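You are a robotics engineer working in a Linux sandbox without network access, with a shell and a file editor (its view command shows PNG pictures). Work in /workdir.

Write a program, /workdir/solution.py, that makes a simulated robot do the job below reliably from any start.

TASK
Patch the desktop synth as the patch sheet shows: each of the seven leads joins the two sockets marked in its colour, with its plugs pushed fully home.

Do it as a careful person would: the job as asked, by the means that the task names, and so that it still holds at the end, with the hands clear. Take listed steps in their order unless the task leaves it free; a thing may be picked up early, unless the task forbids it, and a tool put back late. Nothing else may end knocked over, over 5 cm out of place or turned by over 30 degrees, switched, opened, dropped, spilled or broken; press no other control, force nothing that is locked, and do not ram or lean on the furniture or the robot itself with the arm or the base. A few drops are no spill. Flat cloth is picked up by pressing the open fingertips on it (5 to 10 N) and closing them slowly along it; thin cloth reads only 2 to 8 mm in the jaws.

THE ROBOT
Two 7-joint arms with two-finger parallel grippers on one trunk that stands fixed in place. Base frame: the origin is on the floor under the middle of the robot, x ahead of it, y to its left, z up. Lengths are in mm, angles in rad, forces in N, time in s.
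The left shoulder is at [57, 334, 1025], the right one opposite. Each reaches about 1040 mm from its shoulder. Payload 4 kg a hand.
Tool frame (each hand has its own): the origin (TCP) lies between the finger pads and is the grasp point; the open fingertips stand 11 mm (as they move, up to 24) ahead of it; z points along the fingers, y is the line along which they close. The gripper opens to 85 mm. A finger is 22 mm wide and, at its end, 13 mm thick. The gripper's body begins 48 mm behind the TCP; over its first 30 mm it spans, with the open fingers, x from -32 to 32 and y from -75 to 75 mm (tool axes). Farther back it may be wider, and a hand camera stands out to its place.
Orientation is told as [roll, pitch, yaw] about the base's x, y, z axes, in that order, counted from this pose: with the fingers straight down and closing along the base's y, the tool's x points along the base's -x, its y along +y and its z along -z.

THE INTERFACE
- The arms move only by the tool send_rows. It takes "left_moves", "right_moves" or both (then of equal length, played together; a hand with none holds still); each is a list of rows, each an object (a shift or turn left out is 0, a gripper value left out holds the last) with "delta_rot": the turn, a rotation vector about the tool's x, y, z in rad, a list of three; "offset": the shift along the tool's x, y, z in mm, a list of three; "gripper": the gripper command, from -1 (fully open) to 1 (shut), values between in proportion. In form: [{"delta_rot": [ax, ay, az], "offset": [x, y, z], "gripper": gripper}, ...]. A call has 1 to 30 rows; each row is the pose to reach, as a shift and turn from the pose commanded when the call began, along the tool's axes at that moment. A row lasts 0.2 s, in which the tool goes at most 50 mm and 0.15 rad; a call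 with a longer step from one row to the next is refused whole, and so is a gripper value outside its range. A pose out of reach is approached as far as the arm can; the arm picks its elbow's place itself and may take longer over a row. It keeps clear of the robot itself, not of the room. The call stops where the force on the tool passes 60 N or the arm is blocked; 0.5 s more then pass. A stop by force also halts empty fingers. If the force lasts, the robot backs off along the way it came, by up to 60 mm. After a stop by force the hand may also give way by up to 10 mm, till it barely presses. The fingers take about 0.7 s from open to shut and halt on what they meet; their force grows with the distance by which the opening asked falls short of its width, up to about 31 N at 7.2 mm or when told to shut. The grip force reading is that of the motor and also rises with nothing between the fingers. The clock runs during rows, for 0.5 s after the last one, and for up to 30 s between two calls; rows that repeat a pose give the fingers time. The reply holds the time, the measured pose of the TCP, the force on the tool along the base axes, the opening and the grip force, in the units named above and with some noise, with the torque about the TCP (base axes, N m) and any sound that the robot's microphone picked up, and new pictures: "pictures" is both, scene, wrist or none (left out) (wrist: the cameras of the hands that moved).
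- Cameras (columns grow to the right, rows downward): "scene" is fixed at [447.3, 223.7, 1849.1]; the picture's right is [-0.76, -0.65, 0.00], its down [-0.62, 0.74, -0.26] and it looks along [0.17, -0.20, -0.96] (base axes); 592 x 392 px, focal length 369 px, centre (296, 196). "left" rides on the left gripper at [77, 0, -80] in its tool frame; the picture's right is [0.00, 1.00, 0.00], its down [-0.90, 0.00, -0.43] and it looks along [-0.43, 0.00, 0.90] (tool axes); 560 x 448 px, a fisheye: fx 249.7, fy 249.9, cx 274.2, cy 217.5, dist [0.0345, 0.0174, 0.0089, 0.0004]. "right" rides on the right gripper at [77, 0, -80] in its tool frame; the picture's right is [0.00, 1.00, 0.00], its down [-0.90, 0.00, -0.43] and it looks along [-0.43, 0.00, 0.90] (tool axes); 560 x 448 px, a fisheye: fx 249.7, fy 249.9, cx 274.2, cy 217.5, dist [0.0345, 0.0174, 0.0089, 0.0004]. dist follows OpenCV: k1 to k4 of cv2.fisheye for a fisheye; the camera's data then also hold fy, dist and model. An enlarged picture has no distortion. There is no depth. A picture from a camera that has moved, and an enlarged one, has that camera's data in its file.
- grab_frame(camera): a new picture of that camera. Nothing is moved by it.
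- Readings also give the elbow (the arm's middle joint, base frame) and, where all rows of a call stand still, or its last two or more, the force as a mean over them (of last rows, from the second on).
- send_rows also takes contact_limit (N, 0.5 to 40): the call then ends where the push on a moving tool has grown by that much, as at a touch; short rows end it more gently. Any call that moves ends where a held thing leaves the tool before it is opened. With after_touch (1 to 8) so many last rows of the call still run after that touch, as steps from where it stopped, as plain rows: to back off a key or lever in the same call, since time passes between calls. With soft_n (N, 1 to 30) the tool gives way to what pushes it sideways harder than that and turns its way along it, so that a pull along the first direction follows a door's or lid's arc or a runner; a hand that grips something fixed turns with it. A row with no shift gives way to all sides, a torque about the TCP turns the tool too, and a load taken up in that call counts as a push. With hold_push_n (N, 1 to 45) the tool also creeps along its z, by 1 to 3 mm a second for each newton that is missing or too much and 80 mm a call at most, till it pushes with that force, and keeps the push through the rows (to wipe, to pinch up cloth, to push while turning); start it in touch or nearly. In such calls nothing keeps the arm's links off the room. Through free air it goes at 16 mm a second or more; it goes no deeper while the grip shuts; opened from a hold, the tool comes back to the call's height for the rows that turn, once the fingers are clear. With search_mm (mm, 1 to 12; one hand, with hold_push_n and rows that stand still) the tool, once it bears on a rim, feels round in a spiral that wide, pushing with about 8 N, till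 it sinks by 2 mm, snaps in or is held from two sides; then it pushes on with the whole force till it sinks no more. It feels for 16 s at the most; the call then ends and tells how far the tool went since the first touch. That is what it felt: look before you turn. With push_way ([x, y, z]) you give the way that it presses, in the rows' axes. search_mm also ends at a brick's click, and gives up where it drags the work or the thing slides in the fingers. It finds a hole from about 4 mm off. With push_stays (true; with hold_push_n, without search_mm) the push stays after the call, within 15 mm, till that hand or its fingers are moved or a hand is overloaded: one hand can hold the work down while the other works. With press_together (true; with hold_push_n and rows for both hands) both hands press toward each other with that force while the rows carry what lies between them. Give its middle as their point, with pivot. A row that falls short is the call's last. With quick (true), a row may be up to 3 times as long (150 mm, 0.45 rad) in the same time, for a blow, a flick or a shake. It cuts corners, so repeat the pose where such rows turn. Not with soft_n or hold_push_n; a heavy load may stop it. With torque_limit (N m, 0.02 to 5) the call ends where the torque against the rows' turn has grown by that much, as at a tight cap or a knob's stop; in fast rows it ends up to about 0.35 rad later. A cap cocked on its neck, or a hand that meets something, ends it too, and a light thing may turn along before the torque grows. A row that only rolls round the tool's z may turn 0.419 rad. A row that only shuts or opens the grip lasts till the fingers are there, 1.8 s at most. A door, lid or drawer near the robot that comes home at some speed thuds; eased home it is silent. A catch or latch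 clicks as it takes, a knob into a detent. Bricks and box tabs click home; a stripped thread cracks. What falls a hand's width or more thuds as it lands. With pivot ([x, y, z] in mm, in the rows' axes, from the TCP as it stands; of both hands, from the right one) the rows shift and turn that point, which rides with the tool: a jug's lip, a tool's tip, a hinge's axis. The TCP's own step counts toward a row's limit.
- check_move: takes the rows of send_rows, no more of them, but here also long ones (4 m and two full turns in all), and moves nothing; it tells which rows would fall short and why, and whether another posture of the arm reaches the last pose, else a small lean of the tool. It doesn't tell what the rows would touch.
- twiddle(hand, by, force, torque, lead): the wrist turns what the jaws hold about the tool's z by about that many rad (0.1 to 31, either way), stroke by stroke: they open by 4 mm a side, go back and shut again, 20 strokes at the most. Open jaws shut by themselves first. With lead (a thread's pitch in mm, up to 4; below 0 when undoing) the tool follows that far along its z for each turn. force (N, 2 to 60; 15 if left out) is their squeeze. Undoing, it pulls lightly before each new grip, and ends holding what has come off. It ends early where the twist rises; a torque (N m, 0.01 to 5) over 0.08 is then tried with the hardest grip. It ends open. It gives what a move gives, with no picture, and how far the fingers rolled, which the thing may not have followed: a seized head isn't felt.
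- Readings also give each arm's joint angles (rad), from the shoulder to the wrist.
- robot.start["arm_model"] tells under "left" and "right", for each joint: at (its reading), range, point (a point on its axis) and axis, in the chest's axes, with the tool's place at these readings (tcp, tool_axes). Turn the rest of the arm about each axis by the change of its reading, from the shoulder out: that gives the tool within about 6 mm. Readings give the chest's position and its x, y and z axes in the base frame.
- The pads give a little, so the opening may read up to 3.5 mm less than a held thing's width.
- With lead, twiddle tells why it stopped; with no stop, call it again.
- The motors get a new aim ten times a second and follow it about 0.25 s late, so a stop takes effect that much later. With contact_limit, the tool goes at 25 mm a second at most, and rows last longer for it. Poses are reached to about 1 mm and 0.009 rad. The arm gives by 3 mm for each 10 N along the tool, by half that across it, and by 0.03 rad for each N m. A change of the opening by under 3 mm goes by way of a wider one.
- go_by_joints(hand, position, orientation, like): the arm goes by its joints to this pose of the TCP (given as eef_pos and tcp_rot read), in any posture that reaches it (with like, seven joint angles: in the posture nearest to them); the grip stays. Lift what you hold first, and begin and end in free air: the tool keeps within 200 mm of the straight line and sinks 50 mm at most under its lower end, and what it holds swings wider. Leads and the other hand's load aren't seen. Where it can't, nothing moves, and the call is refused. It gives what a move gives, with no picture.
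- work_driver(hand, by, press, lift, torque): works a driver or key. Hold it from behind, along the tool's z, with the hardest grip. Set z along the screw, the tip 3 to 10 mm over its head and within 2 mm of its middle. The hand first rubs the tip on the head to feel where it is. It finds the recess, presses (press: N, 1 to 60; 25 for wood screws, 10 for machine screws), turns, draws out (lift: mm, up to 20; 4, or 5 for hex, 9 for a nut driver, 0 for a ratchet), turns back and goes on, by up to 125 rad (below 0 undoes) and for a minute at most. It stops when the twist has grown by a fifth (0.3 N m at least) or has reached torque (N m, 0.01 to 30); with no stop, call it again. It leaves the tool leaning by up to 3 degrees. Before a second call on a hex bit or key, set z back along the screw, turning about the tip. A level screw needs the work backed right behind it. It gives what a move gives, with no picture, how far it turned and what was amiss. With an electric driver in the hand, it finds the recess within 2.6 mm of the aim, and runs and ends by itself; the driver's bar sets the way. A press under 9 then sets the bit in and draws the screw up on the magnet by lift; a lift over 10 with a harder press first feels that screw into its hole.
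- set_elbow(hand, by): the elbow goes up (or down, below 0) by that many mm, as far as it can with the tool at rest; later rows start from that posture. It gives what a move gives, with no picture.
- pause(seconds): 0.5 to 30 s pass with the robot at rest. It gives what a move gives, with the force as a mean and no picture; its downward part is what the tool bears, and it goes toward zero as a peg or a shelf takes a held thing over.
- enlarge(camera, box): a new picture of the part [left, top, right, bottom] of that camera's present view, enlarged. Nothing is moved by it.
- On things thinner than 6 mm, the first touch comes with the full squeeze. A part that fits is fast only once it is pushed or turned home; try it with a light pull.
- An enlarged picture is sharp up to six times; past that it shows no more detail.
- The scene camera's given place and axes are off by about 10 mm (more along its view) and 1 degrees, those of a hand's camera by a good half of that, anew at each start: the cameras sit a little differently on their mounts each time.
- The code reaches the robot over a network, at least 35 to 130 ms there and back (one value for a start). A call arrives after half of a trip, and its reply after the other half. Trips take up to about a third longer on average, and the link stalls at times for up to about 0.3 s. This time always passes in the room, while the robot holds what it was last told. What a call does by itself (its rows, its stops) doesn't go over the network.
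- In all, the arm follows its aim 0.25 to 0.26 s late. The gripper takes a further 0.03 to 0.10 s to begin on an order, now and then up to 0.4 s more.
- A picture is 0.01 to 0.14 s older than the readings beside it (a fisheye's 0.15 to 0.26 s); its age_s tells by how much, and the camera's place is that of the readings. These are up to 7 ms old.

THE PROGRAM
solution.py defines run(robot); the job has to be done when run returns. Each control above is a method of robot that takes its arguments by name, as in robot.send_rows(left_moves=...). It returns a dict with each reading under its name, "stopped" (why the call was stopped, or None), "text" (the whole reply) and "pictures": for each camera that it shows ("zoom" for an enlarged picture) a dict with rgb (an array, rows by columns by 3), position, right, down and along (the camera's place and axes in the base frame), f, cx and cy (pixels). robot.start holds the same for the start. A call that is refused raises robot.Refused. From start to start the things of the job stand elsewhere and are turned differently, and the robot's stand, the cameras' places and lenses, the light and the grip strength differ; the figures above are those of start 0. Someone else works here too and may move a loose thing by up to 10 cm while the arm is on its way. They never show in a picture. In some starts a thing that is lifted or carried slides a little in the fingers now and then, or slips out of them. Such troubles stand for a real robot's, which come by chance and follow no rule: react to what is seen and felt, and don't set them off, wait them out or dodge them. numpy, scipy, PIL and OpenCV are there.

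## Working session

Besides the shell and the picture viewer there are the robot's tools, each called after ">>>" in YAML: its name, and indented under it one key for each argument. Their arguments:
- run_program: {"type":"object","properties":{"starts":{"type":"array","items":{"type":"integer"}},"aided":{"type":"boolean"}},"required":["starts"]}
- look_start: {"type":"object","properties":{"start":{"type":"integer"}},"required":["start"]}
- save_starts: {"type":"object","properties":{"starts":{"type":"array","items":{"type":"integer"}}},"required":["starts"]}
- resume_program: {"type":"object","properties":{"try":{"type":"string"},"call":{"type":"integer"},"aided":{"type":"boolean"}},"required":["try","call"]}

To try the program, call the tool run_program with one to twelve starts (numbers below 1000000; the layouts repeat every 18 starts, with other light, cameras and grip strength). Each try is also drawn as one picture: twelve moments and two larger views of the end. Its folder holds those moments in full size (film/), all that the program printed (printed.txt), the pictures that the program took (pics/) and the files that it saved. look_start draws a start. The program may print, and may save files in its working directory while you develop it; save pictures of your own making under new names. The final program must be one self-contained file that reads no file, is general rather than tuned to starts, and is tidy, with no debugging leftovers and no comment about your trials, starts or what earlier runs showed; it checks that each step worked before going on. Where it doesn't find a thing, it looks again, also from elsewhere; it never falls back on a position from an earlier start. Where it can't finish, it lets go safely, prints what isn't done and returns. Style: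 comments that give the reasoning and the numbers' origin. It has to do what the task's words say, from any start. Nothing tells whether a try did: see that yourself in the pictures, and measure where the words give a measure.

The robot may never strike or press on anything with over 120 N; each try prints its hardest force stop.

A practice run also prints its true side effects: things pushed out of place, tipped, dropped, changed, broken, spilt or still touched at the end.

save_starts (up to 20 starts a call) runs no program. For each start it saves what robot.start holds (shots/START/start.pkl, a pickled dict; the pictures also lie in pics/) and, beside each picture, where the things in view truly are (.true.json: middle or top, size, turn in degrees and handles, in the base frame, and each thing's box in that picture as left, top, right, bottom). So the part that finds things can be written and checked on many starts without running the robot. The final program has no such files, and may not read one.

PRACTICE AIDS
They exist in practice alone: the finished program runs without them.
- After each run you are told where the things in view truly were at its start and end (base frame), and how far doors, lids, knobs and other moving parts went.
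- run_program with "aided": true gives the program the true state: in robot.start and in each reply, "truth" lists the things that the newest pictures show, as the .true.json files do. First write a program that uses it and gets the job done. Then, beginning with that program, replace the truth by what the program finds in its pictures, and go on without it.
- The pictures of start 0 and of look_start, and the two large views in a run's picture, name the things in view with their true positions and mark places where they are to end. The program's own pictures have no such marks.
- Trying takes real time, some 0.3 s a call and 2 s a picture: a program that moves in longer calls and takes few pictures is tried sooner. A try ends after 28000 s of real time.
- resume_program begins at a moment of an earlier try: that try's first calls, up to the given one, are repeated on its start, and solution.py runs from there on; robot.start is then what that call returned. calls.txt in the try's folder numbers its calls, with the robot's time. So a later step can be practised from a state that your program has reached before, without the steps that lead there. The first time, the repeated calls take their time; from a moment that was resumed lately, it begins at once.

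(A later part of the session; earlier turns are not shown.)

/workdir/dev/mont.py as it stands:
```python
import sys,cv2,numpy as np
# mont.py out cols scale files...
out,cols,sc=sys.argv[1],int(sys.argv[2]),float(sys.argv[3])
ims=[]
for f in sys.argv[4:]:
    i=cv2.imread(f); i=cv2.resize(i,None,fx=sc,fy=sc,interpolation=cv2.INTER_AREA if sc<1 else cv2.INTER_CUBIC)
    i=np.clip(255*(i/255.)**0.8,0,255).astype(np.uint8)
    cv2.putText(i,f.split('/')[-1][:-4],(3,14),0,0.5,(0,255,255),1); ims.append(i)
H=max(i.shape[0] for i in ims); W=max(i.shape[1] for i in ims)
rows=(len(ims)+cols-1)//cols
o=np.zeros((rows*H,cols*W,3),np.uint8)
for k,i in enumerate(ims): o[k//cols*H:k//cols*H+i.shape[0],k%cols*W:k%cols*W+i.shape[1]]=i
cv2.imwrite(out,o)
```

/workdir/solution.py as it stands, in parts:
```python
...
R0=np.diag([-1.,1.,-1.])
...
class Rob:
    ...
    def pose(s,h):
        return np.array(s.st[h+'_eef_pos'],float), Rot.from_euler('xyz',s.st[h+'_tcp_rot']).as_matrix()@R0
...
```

View /workdir/v/a.png

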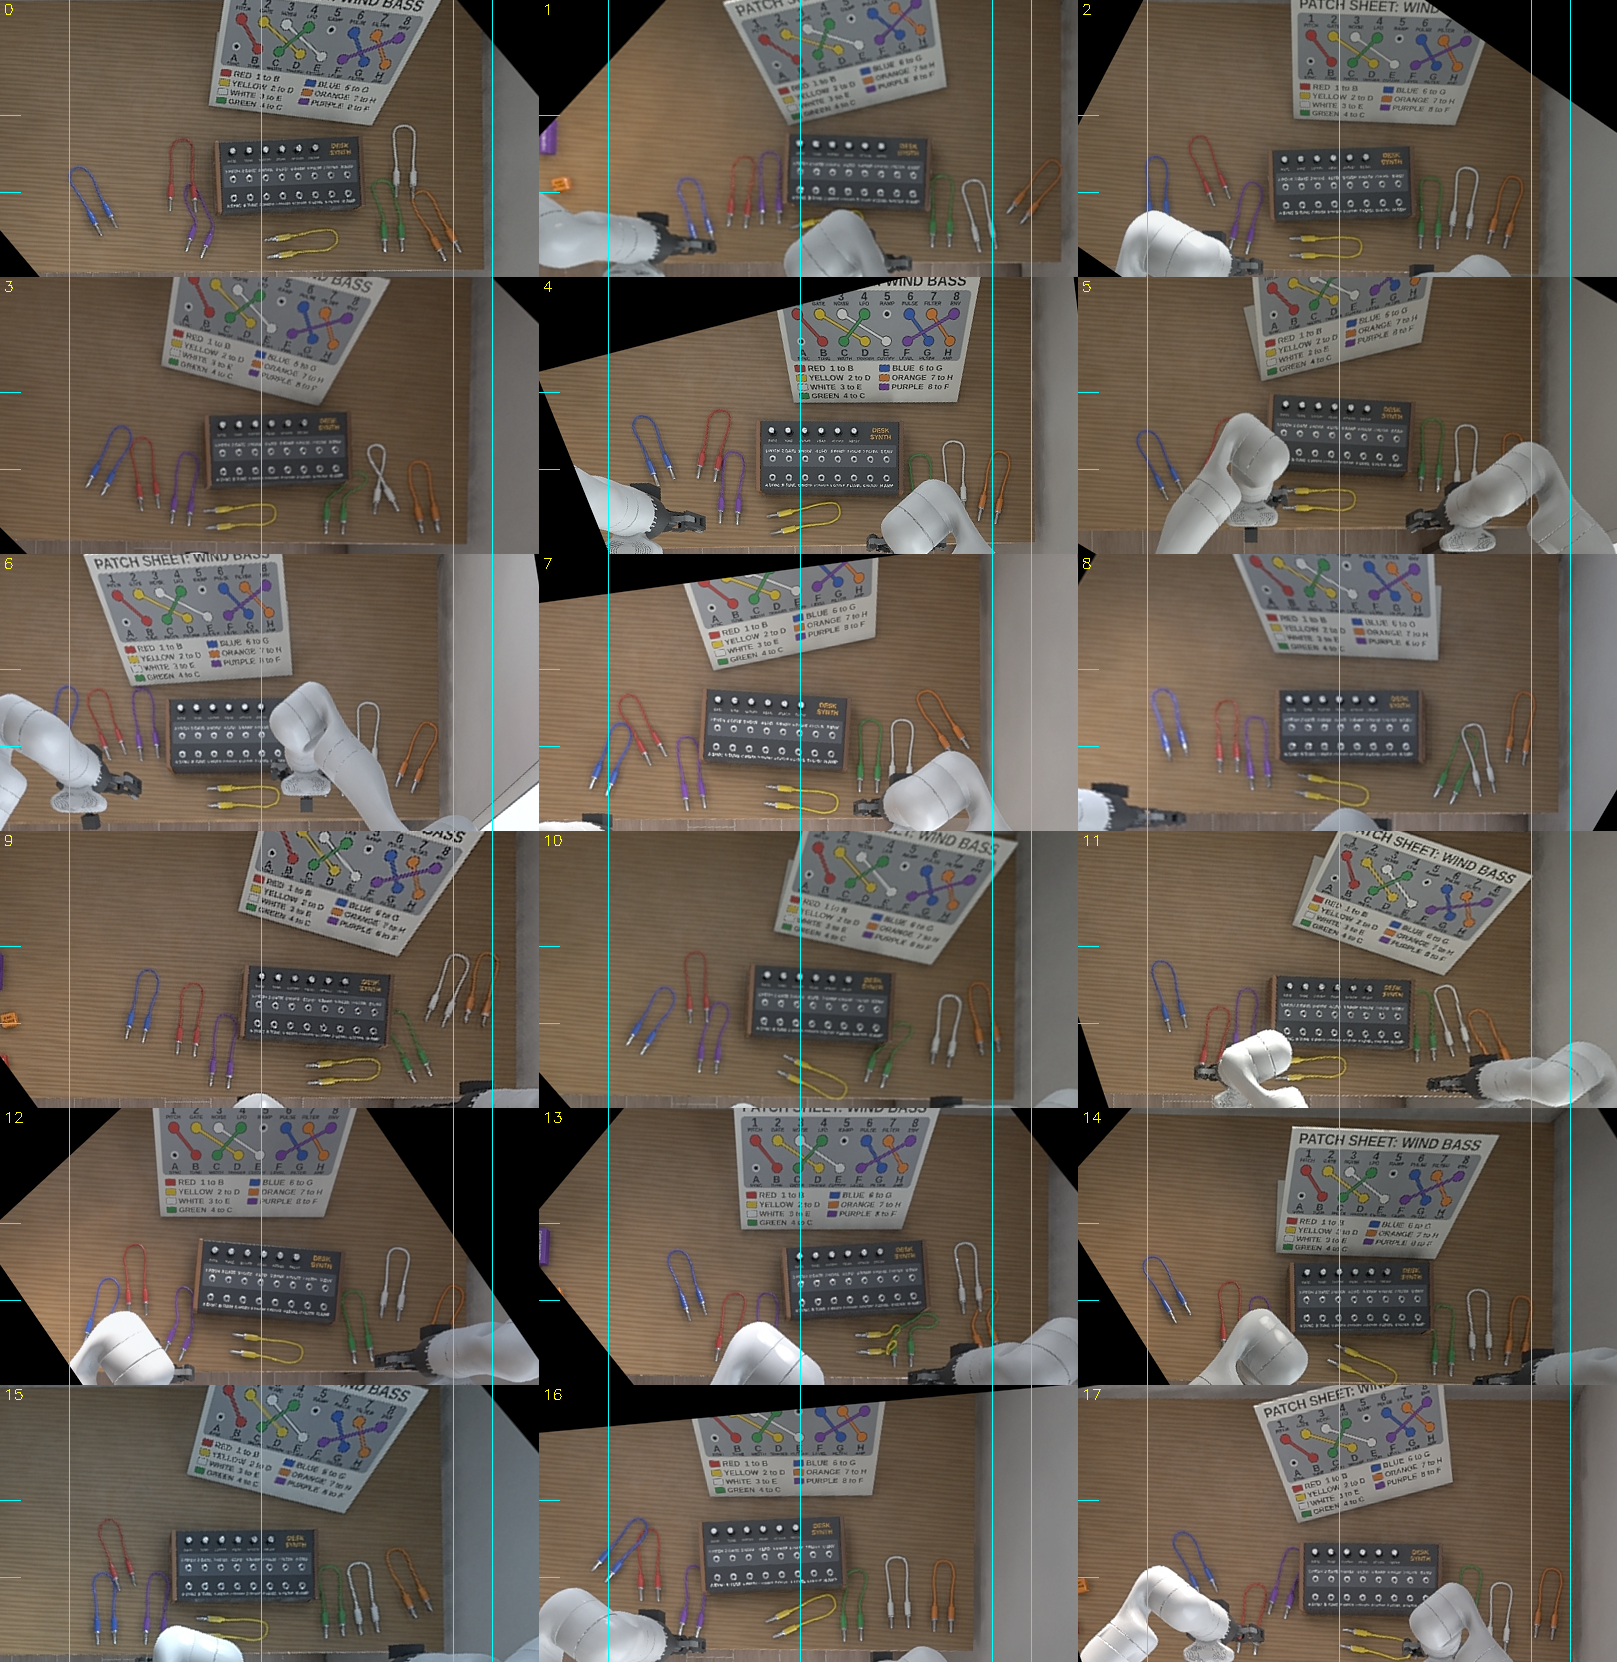

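```bash
cd /workdir
cd dev; cat > p1_base.py <<'EOF'
import itertools

import cv2
import numpy as np
from scipy import ndimage
from scipy.optimize import least_squares
from scipy.spatial.transform import Rotation

HANDS = ("left", "right")
OTHER = {"left": "right", "right": "left"}
SIDE = {"left": 1.0, "right": -1.0}
UP = np.array([0.0, 0.0, 1.0])
TOOL_ZERO = np.diag([-1.0, 1.0, -1.0])     # tool axes at roll = pitch = yaw = 0

# Sizes of the things, in mm, measured in close-up pictures.
PITCH, ROW_GAP = 40.0, 46.0                # grid of the sockets
PANEL_HEIGHT = 55.0                        # socket rings above the desk
SYNTH_BOX = (-55.0, 112.0, 182.0)          # front, back, half width, from the grid's middle
DESK_GUESS = 740.0                         # desk height; only a seed, the panel is measured


class Trouble(Exception):
    """A step did not work; the message says what was seen or felt."""


# --------------------------------------------------------------------------- geometry

def unit(v):
    v = np.asarray(v, float)
    return v / (np.linalg.norm(v, axis=-1, keepdims=True) + 1e-12)


def turn(rotvec):
    return Rotation.from_rotvec(np.asarray(rotvec, float)).as_matrix()


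def rotvec(R):
    return Rotation.from_matrix(R).as_rotvec()


def level(angle):
    """Horizontal unit vector with this heading."""
    return np.array([np.cos(angle), np.sin(angle), 0.0])


def tool_axes(lean, heading, roll=0.0):
    """Fingers leaning from straight down toward `heading` (degrees), camera on the near side."""
    lean, heading, roll = np.radians([lean, heading, roll])
    return turn(heading * UP) @ turn([0, -lean, 0]) @ TOOL_ZERO @ turn(roll * UP)


def swing(a, b):
    """Smallest rotation that takes direction a to direction b."""
    axis = np.cross(a, b)
    return turn(unit(axis) * np.arctan2(np.linalg.norm(axis), np.dot(a, b)))


def corners(centre, *half):
    return np.asarray(centre, float) + np.array(list(itertools.product((-1, 1), repeat=3))) * half


def socket_grid(pose, scale=1.0):
    """The 16 sockets for a synth pose (x, y, z, yaw): 1 to 8 (back row), then A to H."""
    local = [[(0.5 - row) * ROW_GAP, (3.5 - col) * PITCH, 0.0] for row in (0, 1) for col in range(8)]
    return scale * np.array(local) @ turn(pose[3] * UP).T + pose[:3]


EOF
cat > p2_arm.py <<'EOF'
# --------------------------------------------------------------------------- arm model

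# Balls (x, y, z, radius; tool frame) that cover the hand behind the fingertips:
# knuckles, gripper body, cameras and wrist.
HAND_BALLS = np.array([
    [0, 30, -20, 18], [0, -30, -20, 18], [0, 46, -55, 22], [0, -46, -55, 22],
    [0, 0, -78, 38], [0, 0, -118, 44], [0, 0, -160, 46], [0, 0, -205, 46], [0, 0, -255, 48],
    [77, 0, -88, 24], [56, 26, -150, 24], [56, -26, -150, 24]], float)
ARM_RADII = np.array([62.0, 50, 48, 48, 50, 66, 52, 52, 52])     # wrist ... elbow ... upper arm
RADII = np.r_[HAND_BALLS[:, 3], ARM_RADII]


def about_z(a):
    return turn(np.multiply.outer(a, UP))


def about_y(a):
    return turn(np.multiply.outer(a, [0.0, 1.0, 0.0]))


def zyz(R):
    return (np.arctan2(R[..., 1, 2], R[..., 0, 2]), np.arccos(np.clip(R[..., 2, 2], -1, 1)),
            np.arctan2(R[..., 2, 1], -R[..., 2, 0]))


class Arm:
    """The arm as a ball-hinge-ball chain. That is within 20 mm of the real one, which is
    enough to choose a posture and to keep the links off the room."""

    def __init__(self, model, chest):
        points, axes = np.array(model["point"]), unit(model["axis"])
        R, upright = np.eye(3), []
        for axis, reading in zip(axes, model["at"]):     # undo the readings: the arm stands upright
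            upright.append(R @ axis)
            R = R @ turn(-reading * axis)
        self.signs = np.sign([a[2 - i % 2] for i, a in enumerate(upright)])
        self.mount = Rotation.from_matrix(R @ np.array(model["tool_axes"]).T).as_matrix()
        self.limits = np.array(model["range"])
        self.shoulder = points[1] + chest
        self.upper = np.linalg.norm(points[3] - points[1])
        self.fore = np.linalg.norm(points[5] - points[3])
        self.hand = np.linalg.norm(model["tcp"] - points[5])

    def forward(self, q):
        """Elbow, wrist, TCP and tool axes for rows of joint angles."""
        t = (np.atleast_2d(q) * self.signs).T
        R = about_z(t[0]) @ about_y(t[1]) @ about_z(t[2])
        elbow = self.shoulder + self.upper * R[..., 2]
        R = R @ about_y(t[3])
        wrist = elbow + self.fore * R[..., 2]
        R = R @ about_z(t[4]) @ about_y(t[5]) @ about_z(t[6])
        return elbow, wrist, wrist + self.hand * R[..., 2], R @ self.mount

    def balls(self, q):
        elbow, wrist, p, R = self.forward(q)
        links = [wrist + (elbow - wrist) * k for k in np.linspace(0, 1, 6)]
        links += [elbow + (self.shoulder - elbow) * k for k in (0.2, 0.4, 0.6)]
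        hand = p[:, None] + HAND_BALLS[:, :3] @ R.transpose(0, 2, 1)
        return np.concatenate([hand, np.stack(links, 1)], 1)

    def postures(self, p, R):
        """Joint angles that reach a pose, one row for each swivel of the raised elbow."""
        reach = p - self.hand * R[:, 2] - self.shoulder
        d = np.linalg.norm(reach)
        if not 300 < d < self.upper + self.fore - 6:
            return np.zeros((0, 7))
        n = reach / d
        ahead = (d * d + self.upper ** 2 - self.fore ** 2) / (2 * d)
        high = unit(UP - n * n[2])
        swivel = np.radians(np.arange(-80, 81, 5.0))[:, None]
        out = np.cos(swivel) * high + np.sin(swivel) * np.cross(n, high)
        upper = unit(ahead * n + np.sqrt(self.upper ** 2 - ahead ** 2) * out)
        fore = unit(reach - self.upper * upper)
        hinge = unit(np.cross(upper, fore))
        first = np.stack([np.cross(hinge, upper), hinge, upper], -1)
        bend = np.arccos(np.clip(np.sum(upper * fore, 1), -1, 1))
        rest = (first @ about_y(bend)).transpose(0, 2, 1) @ R @ self.mount.T
        q = np.column_stack([*zyz(first), bend, *zyz(rest)]) * self.signs
        return q[self.slack(q)[:, [0, 1, 2, 4, 5, 6]].min(1) > 0.12]

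    def slack(self, q):
        return np.minimum(q - self.limits[:, 0], self.limits[:, 1] - q)

    def strain(self, q):
        """Grows near joint ends, near stretched or lined-up joints and with a twisted upper arm."""
        return (2 * np.sum(np.maximum(0, 0.5 - self.slack(q)) ** 2, 1)
                + 6 * np.maximum(0, 0.55 - q[:, 5]) ** 2 + 6 * np.maximum(0, 0.45 - q[:, 1]) ** 2
                + 0.08 * q[:, 2] ** 2 + 0.05 * q[:, 4] ** 2)


class Room:
    """What the arms have to keep clear of. The first values are cautious stand-ins that
    the survey replaces."""

    def __init__(self):
        self.desk = DESK_GUESS
        self.front = 480.0                 # x of the desk's near edge
        self.walls = [-440.0, 900.0]       # y of the desk's right and left end
        self.synth = None                  # x, y, z, yaw of the socket grid
        self.sheet = None                  # middle, axes (across, up, normal) and half sizes

    def to_synth(self, P):
        return (P - self.synth[:3]) @ turn(self.synth[3] * UP)

    def synth_distance(self, P, top=0.0):
        front, back, half = SYNTH_BOX
        x, y, z = np.moveaxis(self.to_synth(P), -1, 0)
        gaps = np.stack([np.maximum(front - x, x - back), abs(y) - half, z - top])
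        return np.linalg.norm(np.maximum(gaps, 0), axis=0) + np.minimum(gaps.max(0), 0)

    def distance(self, P):
        x, y, z = np.moveaxis(P, -1, 0)
        gaps = [np.hypot(np.maximum(self.front - x, 0), np.maximum(z - self.desk, 0)),
                y - self.walls[0], self.walls[1] - y]
        if self.synth is not None:
            gaps.append(self.synth_distance(P))
        if self.sheet is not None:
            middle, axes, half = self.sheet
            gaps.append(np.linalg.norm(np.maximum(abs((P - middle) @ axes) - half, 0), axis=-1))
        return np.min(gaps, axis=0)


EOF
cat > t5.py <<'EOF'
import pickle,time
exec(open('p1_base.py').read()); exec(open('p2_arm.py').read())
np.set_printoptions(suppress=True,linewidth=200,precision=2)
s=pickle.load(open('../shots/0/start.pkl','rb'))
A={h:Arm(s['arm_model'][h],np.array(s['chest position'])) for h in HANDS}
for h in A:
    a=A[h]; print(a.signs,a.upper,a.fore,a.hand,a.shoulder); print(a.mount)
    e,w,p,R=a.forward(np.array(s[h+'_joint angles'])); print(e,p,rotvec(R[0]@TOOL_ZERO),s[h+'_eef_pos'],s[h+'_elbow'])
t=time.time()
for h in A:
  for ys in (-280,-140,0,140):
    for hd in (0,30,60):
        R=tool_axes(35,-SIDE[h]*hd); q=A[h].postures(np.array([730,SIDE[h]*ys,830.]),R)
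        if len(q):
            k=A[h].strain(q).argmin(); e,w,p,R2=A[h].forward(q[k]); print(h,ys,hd,len(q),q[k],A[h].strain(q)[k].round(2),e[0],w[0],np.linalg.norm(rotvec(R2[0]@R.T)).round(3))
        else: print(h,ys,hd,None)
print(time.time()-t)
EOF
python3 t5.py
```

```text
[-1.  1.  1.  1.  1.  1.  1.] 420.87580115753866 314.4271616765956 309.50003231017604 [  57.1  334.8 1024.9]
[[-1. -0.  0.]
 [ 0. -1. -0.]
 [ 0. -0.  1.]]
[[ 211.93  437.35 1402.59]] [[ 424.62  205.96 1100.65]] [ 0. -0. -0.] [412.4, 203.0, 1105.7] [205.0, 436.9, 1405.3]
[ 1.  1. -1.  1. -1.  1. -1.] 420.7554277724768 314.34162944159976 309.5005492725336 [  58.6 -334.9 1024.9]
[[-1. -0.  0.]
 [ 0. -1.  0.]
 [ 0.  0.  1.]]
[[ 169.31 -367.7  1429.5 ]] [[ 427.44 -194.4  1069.67]] [ 0. -0.  0.] [418.9, -190.2, 1072.5] [164.7, -370.0, 1429.5]
left -280 0 None
left -280 30 None
left -280 60 None
left -140 0 33 [0.82 1.18 0.19 0.72 0.34 0.82 2.17] 0.01 [ 322.67   49.65 1183.95] [ 552.48 -140.   1083.53] 0.0
left -140 30 29 [ 0.48  1.09 -0.39  0.99  0.73  0.57  2.58] 0.04 [ 387.94  161.21 1218.67] [ 576.26  -51.24 1083.53] 0.0
left -140 60 27 [ 0.43  1.12 -0.19  0.86 -0.24  0.65 -2.41] 0.01 [ 401.44  175.36 1206.97] [ 641.24   13.74 1083.53] 0.0
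left 0 0 24 [0.59 0.95 0.   1.24 0.7  0.52 2.01] 0.03 [ 341.64  142.5  1268.2 ] [ 552.48   -0.   1083.53] 0.0
left 0 30 32 [ 0.76  1.    0.63  1.35 -1.23  0.53 -2.18] 0.11 [ 311.94   90.27 1253.81] [ 576.26   88.76 1083.53] 0.0
left 0 60 29 [ 0.15  1.   -0.31  1.18 -0.3   0.55 -2.14] 0.01 [ 407.47  280.11 1251.59] [ 641.24  153.74 1083.53] 0.0
left 140 0 32 [ 0.11  0.88 -0.46  1.53  1.34  0.53  1.71] 0.11 [ 379.66  298.7  1292.84] [ 552.48  140.   1083.53] 0.0
left 140 30 31 [ 0.47  0.88  0.46  1.54 -1.34  0.5  -1.75] 0.12 [ 346.07  189.17 1294.02] [ 576.26  228.76 1083.53] 0.0
left 140 60 33 [-0.09  0.95 -0.32  1.3  -0.43  0.61 -1.82] 0.02 [ 398.3   367.06 1269.19] [ 641.24  293.74 1083.53] 0.0
right -280 0 None
right -280 30 None
right -280 60 None
right -140 0 33 [0.82 1.18 0.19 0.73 0.34 0.82 2.17] 0.01 [ 323.18  -49.58 1184.98] [ 552.48  140.   1083.53] 0.0
right -140 30 29 [ 0.48  1.09 -0.39  0.99  0.74  0.57  2.57] 0.04 [ 388.87 -161.4  1219.47] [ 576.26   51.24 1083.53] 0.0
right -140 60 27 [ 0.43  1.12 -0.19  0.87 -0.24  0.65 -2.41] 0.01 [ 402.24 -175.54 1208.07] [ 641.24  -13.74 1083.53] 0.0
right 0 0 24 [ 0.6   0.95 -0.    1.25  0.7   0.52  2.  ] 0.03 [ 342.33 -142.5  1268.85] [ 552.48    0.   1083.53] 0.0
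right 0 30 32 [ 0.77  0.99  0.64  1.36 -1.23  0.53 -2.17] 0.11 [ 312.4   -90.03 1254.37] [ 576.26  -88.76 1083.53] 0.0
right 0 60 29 [ 0.15  1.   -0.31  1.18 -0.3   0.55 -2.14] 0.01 [ 408.3  -280.32 1252.42] [ 641.24 -153.74 1083.53] 0.0
right 140 0 32 [ 0.11  0.88 -0.46  1.53  1.34  0.53  1.7 ] 0.11 [ 380.56 -298.82 1293.36] [ 552.48 -140.   1083.53] 0.0
right 140 30 31 [ 0.47  0.88  0.46  1.54 -1.34  0.5  -1.74] 0.12 [ 346.73 -189.   1294.58] [ 576.26 -228.76 1083.53] 0.0
right 140 60 33 [-0.09  0.95 -0.32  1.31 -0.44  0.6  -1.82] 0.02 [ 399.08 -367.3  1269.97] [ 641.24 -293.74 1083.53] 0.0
0.01749420166015625
```

```bash
cd /workdir/dev; cat > p3_view.py <<'EOF'
# --------------------------------------------------------------------------- pictures

# A hand camera's nominal place and axes (columns: right, down, along) in the tool frame.
CAMERA_AT = np.array([77.0, 0.0, -80.0])
CAMERA_AXES = np.array([[0, -0.9024, -0.4309], [1, 0, 0], [0, -0.4309, 0.9024]])


class Mount:
    """What has been learnt about one camera: how it really sits, and its colour cast."""

    def __init__(self):
        self.error = np.zeros(6)           # shift (mm) and turn (1/100 rad) in the camera's axes
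        self.gain = np.ones(3)


class View:
    """One picture with its camera; pixel middles are at whole numbers."""

    def __init__(self, data, mount):
        self.rgb, self.mount = data["rgb"], mount
        self.given_at = np.asarray(data["position"], float)
        self.given_axes = Rotation.from_matrix(
            np.column_stack([data["right"], data["down"], data["along"]])).as_matrix()
        self.f = np.array([data["f"], data.get("fy", data["f"])])
        self.centre = np.array([data["cx"], data["cy"]]) - 0.5
        self.dist = data.get("dist")
        self.update()

    def update(self):
        self.at = self.given_at + self.given_axes @ self.mount.error[:3]
        self.axes = self.given_axes @ turn(self.mount.error[3:] / 100)

    def tool_pose(self):
        R = self.given_axes @ Rotation.from_matrix(CAMERA_AXES).as_matrix().T
        return self.given_at - R @ CAMERA_AT, R

    def project(self, P):
        d = (np.asarray(P, float) - self.at) @ self.axes
        if self.dist is None:
            return self.centre + self.f * d[..., :2] / np.maximum(d[..., 2:], 1e-3)
        angle = np.arctan2(np.hypot(d[..., :1], d[..., 1:2]), d[..., 2:])
        bent = angle * (1 + sum(k * angle ** (2 * i + 2) for i, k in enumerate(self.dist)))
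        return self.centre + self.f * bent * unit(d[..., :2])

    def rays(self, uv):
        """Lines of sight of an enlarged (undistorted) picture."""
        xy = (np.asarray(uv, float) - self.centre) / self.f
        return unit(np.concatenate([xy, np.ones_like(xy[..., :1])], -1)) @ self.axes.T

    def on_level(self, uv, z):
        d = self.rays(uv)
        return self.at + d * (z - self.at[2]) / d[..., 2:]

    def sees(self, P, border=2):
        uv = self.project(P)
        return np.all((uv > border) & (uv < np.array(self.rgb.shape[1::-1]) - 1 - border), -1)

    def sample(self, image, P):
        """Values of `image` (laid out like the picture) at a 2-D array of points."""
        uv = np.clip(self.project(P), -10, 1e4).astype(np.float32)
        return cv2.remap(image, uv[..., 0], uv[..., 1], cv2.INTER_LINEAR)

    def balanced(self):
        return self.rgb.astype(np.float32) * self.mount.gain.astype(np.float32)

    def log_grey(self):
        return np.log(self.rgb.astype(np.float32).mean(-1) + 12)


def level_grid(x0, x1, y0, y1, z, step):
    x, y = np.meshgrid(np.arange(x0, x1, step), np.arange(y0, y1, step), indexing="ij")
    return np.stack([x, y, np.full_like(x, z, dtype=float)], -1)


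def camera_pose(target, distance, R, above=0.0):
    """TCP from which the camera has `target` that far away, `above` rad over its axis."""
    sight = R @ CAMERA_AXES @ [0, -np.sin(above), np.cos(above)]
    return np.asarray(target, float) - distance * sight - R @ CAMERA_AT


# --------------------------------------------------------------------------- the sockets

def find_sockets(view, z, region):
    """Best match of the 2 x 8 grid of bright rings: (score from 0 to 1, the 16 places)."""
    points = level_grid(*region, z, 1.0)
    grey = view.sample(view.log_grey(), points)
    radius = np.hypot(*np.mgrid[-11:12, -11:12])
    ring = np.clip(np.minimum(radius - 3.2, 8.6 - radius), 0, 1).astype(np.float32)
    match = cv2.matchTemplate(np.pad(grey, 11, mode="edge"), ring, cv2.TM_CCOEFF_NORMED)
    match = np.clip(np.nan_to_num(match), 0, 1) ** 2 * view.sees(points, 8)
    match = cv2.GaussianBlur(cv2.dilate(match, np.ones((3, 3))), (0, 0), 1.0)
    (rows, cols), pad = match.shape, 180
    padded, best = np.pad(match, pad), (-1.0, None)
    for yaw in np.radians(np.arange(-25, 26)):
        for scale in np.arange(0.92, 1.09, 0.02):      # an uncalibrated camera misjudges the height
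            steps = np.round(socket_grid(np.array([0, 0, 0, yaw]), scale)[:, :2]).astype(int) + pad
            total = sum(padded[a:a + rows:2, b:b + cols:2] for a, b in steps) / 16
            if total.max() > best[0]:
                i, j = np.unravel_index(total.argmax(), total.shape)
                best = (total.max(), socket_grid(np.r_[points[2 * i, 2 * j], yaw], scale))
    return best


def ring_pixel(view, grey, guess):
    """Middle of the socket ring near `guess`, from its outer edge; None if it is hidden."""
    angles = np.arange(40) * np.pi / 20
    spokes = np.column_stack([np.cos(angles), np.sin(angles), np.zeros(40)])
    terms = np.column_stack([spokes[:, :2], np.ones(40)])
    middle = np.array(guess, float)
    for near, far in ((5, 12), (6, 10.5), (6.5, 10)):
        radii = np.arange(near, far, 0.125)
        points = middle + spokes[:, None] * radii[:, None]
        if not view.sees(points).all():
            return None
        fall = -ndimage.gaussian_filter1d(view.sample(grey, points), 4, order=1, mode="nearest")
        peak = fall.argmax(1)
        weight = np.clip(fall.max(1) / 0.02, 0, 1) * (peak > 0) * (peak < len(radii) - 1)
        if (weight > 0.5).sum() < 26:
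            return None
        w = weight
        for _ in range(4):
            fit = np.linalg.lstsq(terms * w[:, None], radii[peak] * w, rcond=None)[0]
            miss = radii[peak] - terms @ fit
            w = weight / np.hypot(1, miss / 0.3)
        middle[:2] += fit[:2]
    return view.project(middle) if np.median(abs(miss)) < 0.3 and 7.3 < fit[2] < 8.9 else None


def ring_pixels(view, guesses):
    grey = view.log_grey()
    found = {i: ring_pixel(view, grey, guess) for i, guess in enumerate(guesses)}
    return {i: uv for i, uv in found.items() if uv is not None}


def adjust(sightings, synth, mounts):
    """Fit the synth's pose and the cameras' mounting errors to all sightings of rings."""
    # Priors: a mount is off by some 6 mm and 0.01 rad; a ring is measured to 0.3 mm, but the
    # rings of one picture share the error of the arm's pose, so they count for less.
    prior = np.tile([0.12, 0.12, 0.12, 0.7, 0.7, 0.7], len(mounts))

    def misses(x):
        for k, mount in enumerate(mounts):
            mount.error = x[4 + 6 * k:10 + 6 * k].copy()
        grid, out = socket_grid(x[:4]), [x[4:] * prior]
        for view, rings in sightings:
            view.update()
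            seen = view.on_level(list(rings.values()), x[2])
            out.append((seen - grid[list(rings)])[:, :2].ravel())
        return np.concatenate(out)

    start = np.concatenate([synth] + [mount.error for mount in mounts])
    x = least_squares(misses, start, loss="soft_l1", f_scale=0.6).x
    return x[:4], np.sqrt(np.mean(misses(x)[len(prior):] ** 2))


EOF
cat > p5_move.py <<'EOF'
# --------------------------------------------------------------------------- moving

def grip_command(opening):
    return float(np.clip(1 - 2 * opening / 85.0, -1, 1))


class Body:
    """The robot's two arms and cameras, addressed by poses in the base frame."""

    def __init__(self, robot):
        self.robot = robot
        self.state = dict(robot.start)
        chest = np.array(robot.start["chest position"])
        self.arms = {h: Arm(robot.start["arm_model"][h], chest) for h in HANDS}
        self.mounts = {h: Mount() for h in HANDS}
        self.lenses = {h: robot.start["pictures"][h] for h in HANDS}
        self.poses = {}
        self.room = Room()
        self.note(robot.start)

    def note(self, reply):
        self.state.update(reply)
        for h in HANDS:
            if h + "_eef_pos" in reply:
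                R = Rotation.from_euler("xyz", reply[h + "_tcp_rot"]).as_matrix() @ TOOL_ZERO
                self.poses[h] = np.array(reply[h + "_eef_pos"], float), R
        return reply

    def joints(self, h):
        return np.array(self.state[h + "_joint angles"])

    def opening(self, h):
        return self.state[h + "_width"]

    def force(self, h):
        return np.array(self.state[h + "_wrist_force"])

    def wait(self, seconds):
        self.note(self.robot.pause(seconds=seconds))

    # ---- pictures

    def frame(self, h):
        return View(self.robot.grab_frame(camera=h)["pictures"][h], self.mounts[h])

    def look(self, h, points):
        """An enlarged picture from this hand that covers the points."""
        p, R = self.poses[h]
        axes = R @ CAMERA_AXES
        lens = dict(self.lenses[h], position=p + R @ CAMERA_AT,
                    right=axes[:, 0], down=axes[:, 1], along=axes[:, 2])
        uv, size = View(lens, self.mounts[h]).project(points), np.array(lens["rgb"].shape[1::-1])
        low = np.clip(uv.min(0) - 3, 0, size - 40)
        high = np.clip(uv.max(0) + 3, low + 40, size)
        reply = self.robot.enlarge(camera=h, box=[int(k) for k in (*low, *high)])
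        view = View(reply["pictures"]["zoom"], self.mounts[h])
        self.poses[h] = view.tool_pose()   # later and finer than the reading after the move
        return view

    # ---- postures

    def clearance(self, h, q, other=None):
        """For rows of joint angles: the least gap to the room and to the other arm."""
        balls = self.arms[h].balls(q)
        other = self.joints(OTHER[h]) if other is None else other
        gaps = (self.room.distance(balls) - RADII).min(1)
        if len(other):
            others = self.arms[OTHER[h]].balls(other)[0]
            apart = np.linalg.norm(balls[:, :, None] - others, axis=-1) - RADII[:, None] - RADII
            gaps = np.minimum(gaps, apart.min((1, 2)) - 15)
        return gaps

    def posture(self, h, p, R, near=None, other=None, stay=0.03):
        """(cost, joint angles) of the best posture for a pose; the cost is infinite if none is clear.
        `other`: the other arm's joints to keep clear of; () leaves that arm out."""
        arm = self.arms[h]
        q = arm.postures(np.asarray(p, float), R)
        if not len(q):
            return np.inf, None
        near = self.joints(h) if near is None else near
        gap = self.clearance(h, q, other)
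        balls = arm.balls(q)[:, len(HAND_BALLS) + 1:]
        arm_gap = (self.room.distance(balls) - ARM_RADII[1:]).min(1)
        cost = (arm.strain(q) + stay * np.sum((q - near) ** 2, 1) + np.maximum(0, 1 - gap / 30) ** 2
                + 2 * np.maximum(0, 1 - arm_gap / 90) ** 2 + np.maximum(0, 0.6 - q[:, 3]) ** 2 * 4)
        cost[gap < 0] = np.inf
        return cost.min(), q[cost.argmin()]

    def path_gap(self, h, a, b):
        """Clearance on the way between two postures, not counting what the ends lack already."""
        q = a + np.linspace(0, 1, 25)[:, None] * (b - a)
        gap = self.clearance(h, q)
        tcp = self.arms[h].forward(q)[2]
        line = tcp[0] + np.linspace(0, 1, 25)[:, None] * (tcp[-1] - tcp[0])
        stray = np.linalg.norm(tcp - line, axis=1).max() - 150
        sag = min(tcp[0, 2], tcp[-1, 2]) - 30 - tcp[:, 2].min()
        return min(gap.min() - min(gap[0] - 3, gap[-1] - 3, 15), -stray, -sag)

    def jump(self, h, p, R, q=None):
        """Go through free air by the joints, by way of a higher pose if the direct way is not clear."""
        p, now = np.asarray(p, float), self.joints(h)
        if q is None:
            cost, q = self.posture(h, p, R)
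            if not np.isfinite(cost):
                raise Trouble(f"the {h} hand has no clear posture at {p.round()}")
        stops = [(p, R, q)]
        if self.path_gap(h, now, q) < 0:
            ways = []
            middle = (self.poses[h][0] + p) / 2
            for shift in itertools.product((0, -80), (0, -80, 80), (0, 60, 140)):
                for axes in (self.arms[h].forward((now + q) / 2)[3][0], R, self.poses[h][1]):
                    cost, via = self.posture(h, middle + shift, axes, near=(now + q) / 2, stay=0.3)
                    if np.isfinite(cost) and min(self.path_gap(h, now, via), self.path_gap(h, via, q)) >= 0:
                        ways.append((abs(via - now).max() + abs(q - via).max() + cost, len(ways),
                                     (middle + shift, axes, via)))
            if not ways:
                raise Trouble(f"the {h} hand finds no clear way to {p.round()}")
            stops.insert(0, min(ways)[2])
        for place, axes, like in stops:
            angles = Rotation.from_matrix(axes @ TOOL_ZERO).as_euler("xyz")
            try:
                reply = self.robot.go_by_joints(hand=h, position=place.tolist(),
                                                orientation=angles.tolist(), like=like.tolist())
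            except self.robot.Refused as refusal:
                raise Trouble(f"the {h} hand cannot go to {place.round()}: {refusal}")
            if self.note(reply)["stopped"]:
                raise Trouble(reply["stopped"])

    # ---- straight moves

    def glide(self, goals, speed=120.0, opening=None, **options):
        """Move hands in straight lines to {hand: (p, R)}, easing in and out so that a hanging
        plug swings little. `speed` is the mean speed in mm/s. Returns the last reply."""
        starts, spans, seconds = {}, {}, 0.2
        for h, (p, R) in goals.items():
            starts[h] = p0, R0 = self.poses[h]
            spans[h] = np.asarray(p, float) - p0, rotvec(R @ R0.T)
            seconds = max(seconds, np.linalg.norm(spans[h][0]) / min(speed, 150),
                          np.linalg.norm(spans[h][1]) / 0.45)
        count = int(np.ceil(seconds / 0.2))
        shares = (1 - np.cos(np.pi * np.arange(1, count + 1) / count)) / 2
        for chunk in np.array_split(shares, int(np.ceil(count / 30))):
            moves = {}
            for h, (shift, spin) in spans.items():
                (p0, R0), (p, R) = starts[h], self.poses[h]
                moves[h + "_moves"] = [{"offset": ((p0 + k * shift - p) @ R).tolist(),
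                                        "delta_rot": rotvec(R.T @ turn(k * spin) @ R0).tolist()}
                                       for k in chunk]
                if opening is not None:
                    for row in moves[h + "_moves"]:
                        row["gripper"] = grip_command(opening)
            reply = self.note(self.robot.send_rows(**moves, **options))
            if reply["stopped"]:
                break
        return reply

    def shift(self, h, p, R=None, **options):
        return self.glide({h: (p, self.poses[h][1] if R is None else R)}, **options)

    def grip(self, h, opening):
        self.note(self.robot.send_rows(**{h + "_moves": [{"gripper": grip_command(opening)}]}))
        return self.opening(h)


EOF
cat > p6_survey.py <<'EOF'
# --------------------------------------------------------------------------- the survey

class Survey(Body):
    """Finds the synth, the walls and the sheet, and calibrates the hand cameras on the sockets."""

    def rest(self, h):
        """Out of the other hand's way, high over the desk's edge."""
        self.jump(h, [500, 290 if h == "left" else -250, 1080], tool_axes(15, 0))

    def sockets(self):
        return socket_grid(self.room.synth)

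    def view_from(self, h, target, distance, leans, headings, above=0.15, rolls=(0,)):
        """Bring the camera to the easiest of several places from which it sees `target`."""
        options = []
        for rank, (lean, heading, roll) in enumerate(itertools.product(leans, headings, rolls)):
            R = tool_axes(lean, heading, roll)
            p = camera_pose(target, distance, R, above)
            cost, q = self.posture(h, p, R)
            options.append((cost + 0.1 * rank, rank, p, R, q))
        for cost, _, p, R, q in sorted(options)[:3]:
            if np.isfinite(cost):
                try:
                    self.jump(h, p, R, q)
                    return True
                except Trouble:
                    continue
        return False

    def find_synth(self):
        """Look along the desk until the grid of sockets is in view."""
        z = self.room.desk + PANEL_HEIGHT
        for h, y, distance in (("right", -30, 400), ("right", -200, 360), ("left", 160, 360)):
            self.rest(OTHER[h])
            if self.view_from(h, [705, y, z], distance, (15, 25), (0,), above=0.1):
                view = self.look(h, corners([705, y, z], 90, 290, 0))
                score, grid = find_sockets(view, z, (560, 900, y - 400, y + 400))
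                rings = ring_pixels(view, grid)
                if score > 0.45 and len(rings) >= 14:
                    across = grid[0] - grid[7]
                    self.room.synth = np.r_[grid.mean(0), np.arctan2(-across[0], across[1])]
                    self.sightings = [(view, rings)]
                    return h
        raise Trouble("the synth was not found")

    def sight_sockets(self, h):
        """Add one picture of the sockets to the calibration."""
        synth = self.room.synth
        view = self.look(h, corners(synth[:3], 45, 175, 0))
        # The uncalibrated camera is off by less than half a pitch; search only that near.
        x, y = synth[:2]
        _, grid = find_sockets(view, synth[2], (x - 60, x + 60, y - 190, y + 190))
        grid -= np.round((grid.mean(0)[1] - y) / PITCH) * (grid[0] - grid[1])
        rings = ring_pixels(view, grid)
        if len(rings) < 10:
            return False
        self.sightings.append((view, rings))
        self.room.synth, self.misfit = adjust(self.sightings, synth, list(self.mounts.values()))
        return True

    def calibrate(self, h):
        """Views that differ in lean, heading and roll separate the mount's error from the synth's place."""
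        inward, seen = -SIDE[h], 0
        for distance, leans, headings, rolls in (
                (290, (10, 20, 28), (0, 15 * inward), (0,)),
                (250, (38, 30), (5 * inward, 20 * inward), (0,)),
                (270, (25, 35), (0, 20 * inward), (-70 * inward, -50 * inward)),
                (260, (35, 25), (45 * inward, 30 * inward), (0,))):
            if self.view_from(h, self.room.synth[:3], distance, leans, headings, rolls=rolls):
                seen += self.sight_sockets(h)
        if seen < 2:
            raise Trouble(f"the {h} camera could not be calibrated")


EOF
cat > dbg.py <<'EOF'


# ======================= dev only =======================
import pickle as _pk, time as _tm, traceback as _tb
np.set_printoptions(suppress=True, linewidth=220, precision=1)
_LOG = open('log.txt', 'w')
def log(*a):
    print(*a, file=_LOG); _LOG.flush()
class Spy:
    def __init__(s, robot):
        s.r = robot; s.start = robot.start; s.Refused = robot.Refused; s.n = 0; s.calls = []
    def __getattr__(s, name):
        f = getattr(s.r, name)
        def call(**kw):
            s.n += 1
            try: r = f(**kw)
            except s.Refused as e:
                log('#%d %s REFUSED %s' % (s.n, name, e)); raise
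            s.calls.append((s.n, name, kw, {k: v for k, v in r.items() if k != 'pictures'}))
            hs = [h for h in HANDS if h + '_moves' in kw or kw.get('hand') == h]
            opt = {k: v for k, v in kw.items() if not k.endswith('_moves') and k not in ('position', 'orientation', 'like', 'hand')}
            line = '#%d %s t=%s %s' % (s.n, name, r.get('time', ''), opt or '')
            for h in hs:
                if h + '_eef_pos' in r:
                    line += ' | %s %s F%s w%s q%s e%s' % (h[0], r[h + '_eef_pos'], r[h + '_wrist_force'], r[h + '_width'], [round(a, 2) for a in r[h + '_joint angles']], [int(a) for a in r[h + '_elbow']])
            known = ('time', 'left', 'right', 'chest')
            extra = [l for l in r.get('text', '').split('\n') if not l.startswith(known) and name not in ('enlarge', 'grab_frame')]
            if name == 'check_move': extra = [r['text']]
            log(line, *extra)
            return r
        return call
EOF
cat > e3.py <<'EOF'
def run(robot):
    b = Survey(Spy(robot))
    try:
        h = b.find_synth(); log('synth', b.room.synth)
        b.frame(h)
        b.room.walls[0] = b.room.synth[1] - 500
        b.calibrate('right'); b.rest('right'); b.calibrate('left')
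        log('synth', b.room.synth.tolist(), b.misfit, [m.error.tolist() for m in b.mounts.values()])
        d = unit([636-668, 430-446, 0]); c = np.array([636, 430, 747.]) - 12 * d
        R = tool_axes(0, np.degrees(np.arctan2(-d[1], -d[0])))
        b.jump('left', c + [0, 0, 100], R); b.grip('left', 36)
        b.look('left', corners(c, 50, 50, 0))
        b.shift('left', c + [0, 0, 18]); b.grip('left', 0)
        b.shift('left', c + [0, 0, 200]); b.shift('left', [620, 270, 1130])
        tail = np.array([620, 270, 1112.]) - 26 * d
        g = tail - 45 * d - [0, 0, 236]
        Rq = tool_axes(35, 40)
        b.jump('right', g - 110 * Rq[:, 2] + [0, 0, -40], Rq)
        for k in range(3): b.look('right', corners(g - [0, 0, 10], 35, 35, 55))
        b.look('left', corners(b.poses['right'][0] - 80 * Rq[:, 2], 90, 90, 90))
        b.frame('left'); b.frame('right')
        b.wait(5)
        for k in range(3): b.look('right', corners(g - [0, 0, 10], 35, 35, 55))
    except Exception: log(_tb.format_exc())
    _pk.dump(b.robot.calls, open('calls.pkl', 'wb'))
EOF
cat p1_base.py p2_arm.py p3_view.py p5_move.py p6_survey.py dbg.py e3.py > ../solution.py
```

```text
(no output)
```

>>> run_program:
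  starts: [0]

```text
start 0: the program ran to its end; ended at 60 s after 39 calls; force stops 0; side effects: synth blue lead b is still touched; picture: runs/005_start0/film.png
truly, at the start (base frame, mm): red synth lead middle [798.0, 206.0, 747.0]; red synth plug middle [699.0, 175.0, 748.0], turned -64.0 degrees; red synth plug middle [703.0, 236.0, 747.0], turned -93.0 degrees; yellow synth lead middle [587.0, -139.0, 743.0]; yellow synth plug middle [551.0, -46.0, 747.0], turned 174.0 degrees; yellow synth plug middle [594.0, -39.0, 747.0], turned 68.0 degrees; white synth lead middle [831.0, -365.0, 743.0]; white synth plug middle [733.0, -385.0, 747.0], turned -96.0 degrees; white synth plug middle [734.0, -341.0, 747.0], turned 93.0 degrees; green synth lead middle [692.0, -317.0, 743.0]; green synth plug middle [596.0, -353.0, 747.0], turned -95.0 degrees; green synth plug middle [595.0, -309.0, 747.0], turned 125.0 degrees; blue synth lead middle [733.0, 456.0, 743.0]; blue synth plug middle [657.0, 391.0, 747.0], turned -83.0 degrees; blue synth plug middle [636.0, 430.0, 747.0], turned 135.0 degrees; orange synth lead middle [664.0, -422.0, 743.0]
truly, at the end (base frame, mm): red synth lead middle [798.0, 206.0, 747.0]; red synth plug middle [699.0, 175.0, 748.0], turned -64.0 degrees; red synth plug middle [703.0, 236.0, 747.0], turned -93.0 degrees; yellow synth lead middle [587.0, -139.0, 743.0]; yellow synth plug middle [551.0, -46.0, 747.0], turned 174.0 degrees; yellow synth plug middle [594.0, -39.0, 747.0], turned 68.0 degrees; white synth lead middle [831.0, -365.0, 743.0]; white synth plug middle [733.0, -385.0, 747.0], turned -96.0 degrees; white synth plug middle [734.0, -341.0, 747.0], turned 93.0 degrees; green synth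 lead middle [692.0, -317.0, 743.0]; green synth plug middle [596.0, -353.0, 747.0], turned -95.0 degrees; green synth plug middle [595.0, -309.0, 747.0], turned 125.0 degrees; blue synth lead middle [686.0, 315.0, 1015.0]; blue synth plug middle [696.0, 296.0, 862.0], turned 173.0 degrees; blue synth plug middle [611.0, 266.0, 1111.0], turned 131.0 degrees; orange synth lead middle [664.0, -422.0, 743.0]
```

```bash
cd /workdir; R=$(ls -d runs/* | tail -1); grep -v enlarge $R/log.txt | cut -c1-230; python3 dev/mont.py v/a.png 5 0.6 $(ls $R/pics/*.png | tail -n 10)
```

```text
#1 go_by_joints t=1.8  | l [500.0, 290.4, 1080.4] F[0.2, 0.3, 0.3] w85.1 q[-0.87, 0.46, -1.46, 1.61, 0.62, 1.27, 2.49] e[168, 477, 1404]
#2 go_by_joints t=4.5  | r [571.7, -29.4, 1066.1] F[-0.6, 0.4, -0.2] w85.0 q[0.43, 0.56, -0.33, 1.1, 0.35, 1.32, 2.38] e[260, -239, 1383]
synth [718. -68. 795.   0.]
#4 grab_frame t= {'camera': 'right'}
#5 go_by_joints t=7.2  | r [676.8, -68.3, 988.3] F[-0.9, 0.5, -0.6] w85.0 q[0.35, 0.84, -0.24, 0.8, 0.26, 1.37, 2.61] e[353, -229, 1307]
#7 go_by_joints t=11.2  | r [613.1, -73.1, 931.7] F[-0.6, 0.9, 0.6] w85.0 q[0.37, 0.54, -0.31, 1.8, 1.19, 0.49, 1.65] e[263, -257, 1386]
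#9 go_by_joints t=15.9  | r [635.3, -67.2, 958.5] F[-0.1, 0.9, -0.2] w85.0 q[0.03, 0.79, -0.96, 1.41, 1.07, 1.08, 2.82] e[353, -330, 1324]
#11 go_by_joints t=18.8  | r [630.6, -104.8, 936.3] F[-0.9, 1.2, -0.9] w85.0 q[-0.28, 0.71, -0.95, 1.76, 1.14, 0.51, 2.39] e[314, -412, 1350]
#13 go_by_joints t=22.0  | r [499.9, -250.0, 1079.9] F[-0.2, -0.2, 0.1] w85.0 q[-0.67, 0.35, -1.22, 1.6, 0.49, 1.21, 2.52] e[162, -428, 1424]
#14 go_by_joints t=26.5  | l [639.3, -57.1, 979.1] F[0.2, 0.5, 0.0] w85.1 q[0.55, 0.83, -0.34, 0.92, 0.52, 1.21, 2.26] e[325, 173, 1312]
#16 go_by_joints t=29.7  | l [619.8, -49.1, 925.3] F[-0.1, -0.2, 0.4] w85.1 q[0.85, 0.68, 0.13, 1.52, 0.69, 0.52, 1.93] e[238, 136, 1353]
#18 go_by_joints t=33.6  | l [638.0, -56.0, 957.2] F[-0.1, 0.5, -0.6] w85.1 q[0.39, 0.88, -0.76, 1.09, 0.98, 1.18, 2.83] e[358, 216, 1297]
#20 go_by_joints t=36.7  | l [631.0, -9.6, 935.0] F[-0.3, 0.0, 0.1] w85.1 q[0.12, 0.7, -0.69, 1.6, 1.02, 0.52, 2.31] e[324, 304, 1351]
synth [714.3091044669458, -57.81005138553984, 796.2565095208145, 0.03648015543792311] 0.49047989932616753 [[-3.439400111786439, -3.7847646570374547, 0.9854386650399048, -0.3248557592881874, -0.9543585815350135, -1.235087720747981]
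#22 go_by_joints t=39.7  | l [646.6, 435.4, 846.5] F[-0.6, 0.5, -0.3] w85.1 q[-0.39, 0.91, -0.46, 1.18, 0.39, 1.14, 2.61] e[362, 465, 1286]
#23 send_rows t=40.9  | l [646.5, 435.9, 847.3] F[-0.1, -0.6, 0.7] w36.0 q[-0.39, 0.91, -0.46, 1.18, 0.39, 1.14, 2.61] e[362, 463, 1287]
#25 send_rows t=42.5  | l [646.3, 433.2, 765.8] F[1.0, 0.3, 1.1] w36.0 q[-0.38, 1.01, -0.42, 1.24, 0.44, 0.98, 2.57] e[388, 467, 1248]
#26 send_rows t=43.7  | l [646.0, 433.5, 766.4] F[0.1, -0.5, -0.4] w14.1 q[-0.38, 1.01, -0.43, 1.25, 0.44, 0.98, 2.57] e[384, 467, 1250]
#27 send_rows t=46.0  | l [646.6, 435.6, 945.9] F[-0.2, -0.3, 0.0] w14.1 q[-0.39, 0.82, -0.5, 1.03, 0.36, 1.38, 2.64] e[337, 453, 1314]
#28 send_rows t=48.8  | l [620.3, 270.6, 1129.2] F[0.2, 0.5, -0.7] w14.1 q[-0.05, 0.71, -0.5, 0.62, 0.34, 1.87, 2.43] e[333, 349, 1346]
#29 go_by_joints t=52.9  | r [635.2, 261.5, 925.7] F[-0.4, 0.2, -0.1] w85.0 q[0.61, 1.04, -0.62, 0.87, 0.84, 0.81, 2.61] e[358, -127, 1243]
#34 grab_frame t= {'camera': 'left'}
#35 grab_frame t= {'camera': 'right'}
#36 pause t=59.3 {'seconds': 5}
```

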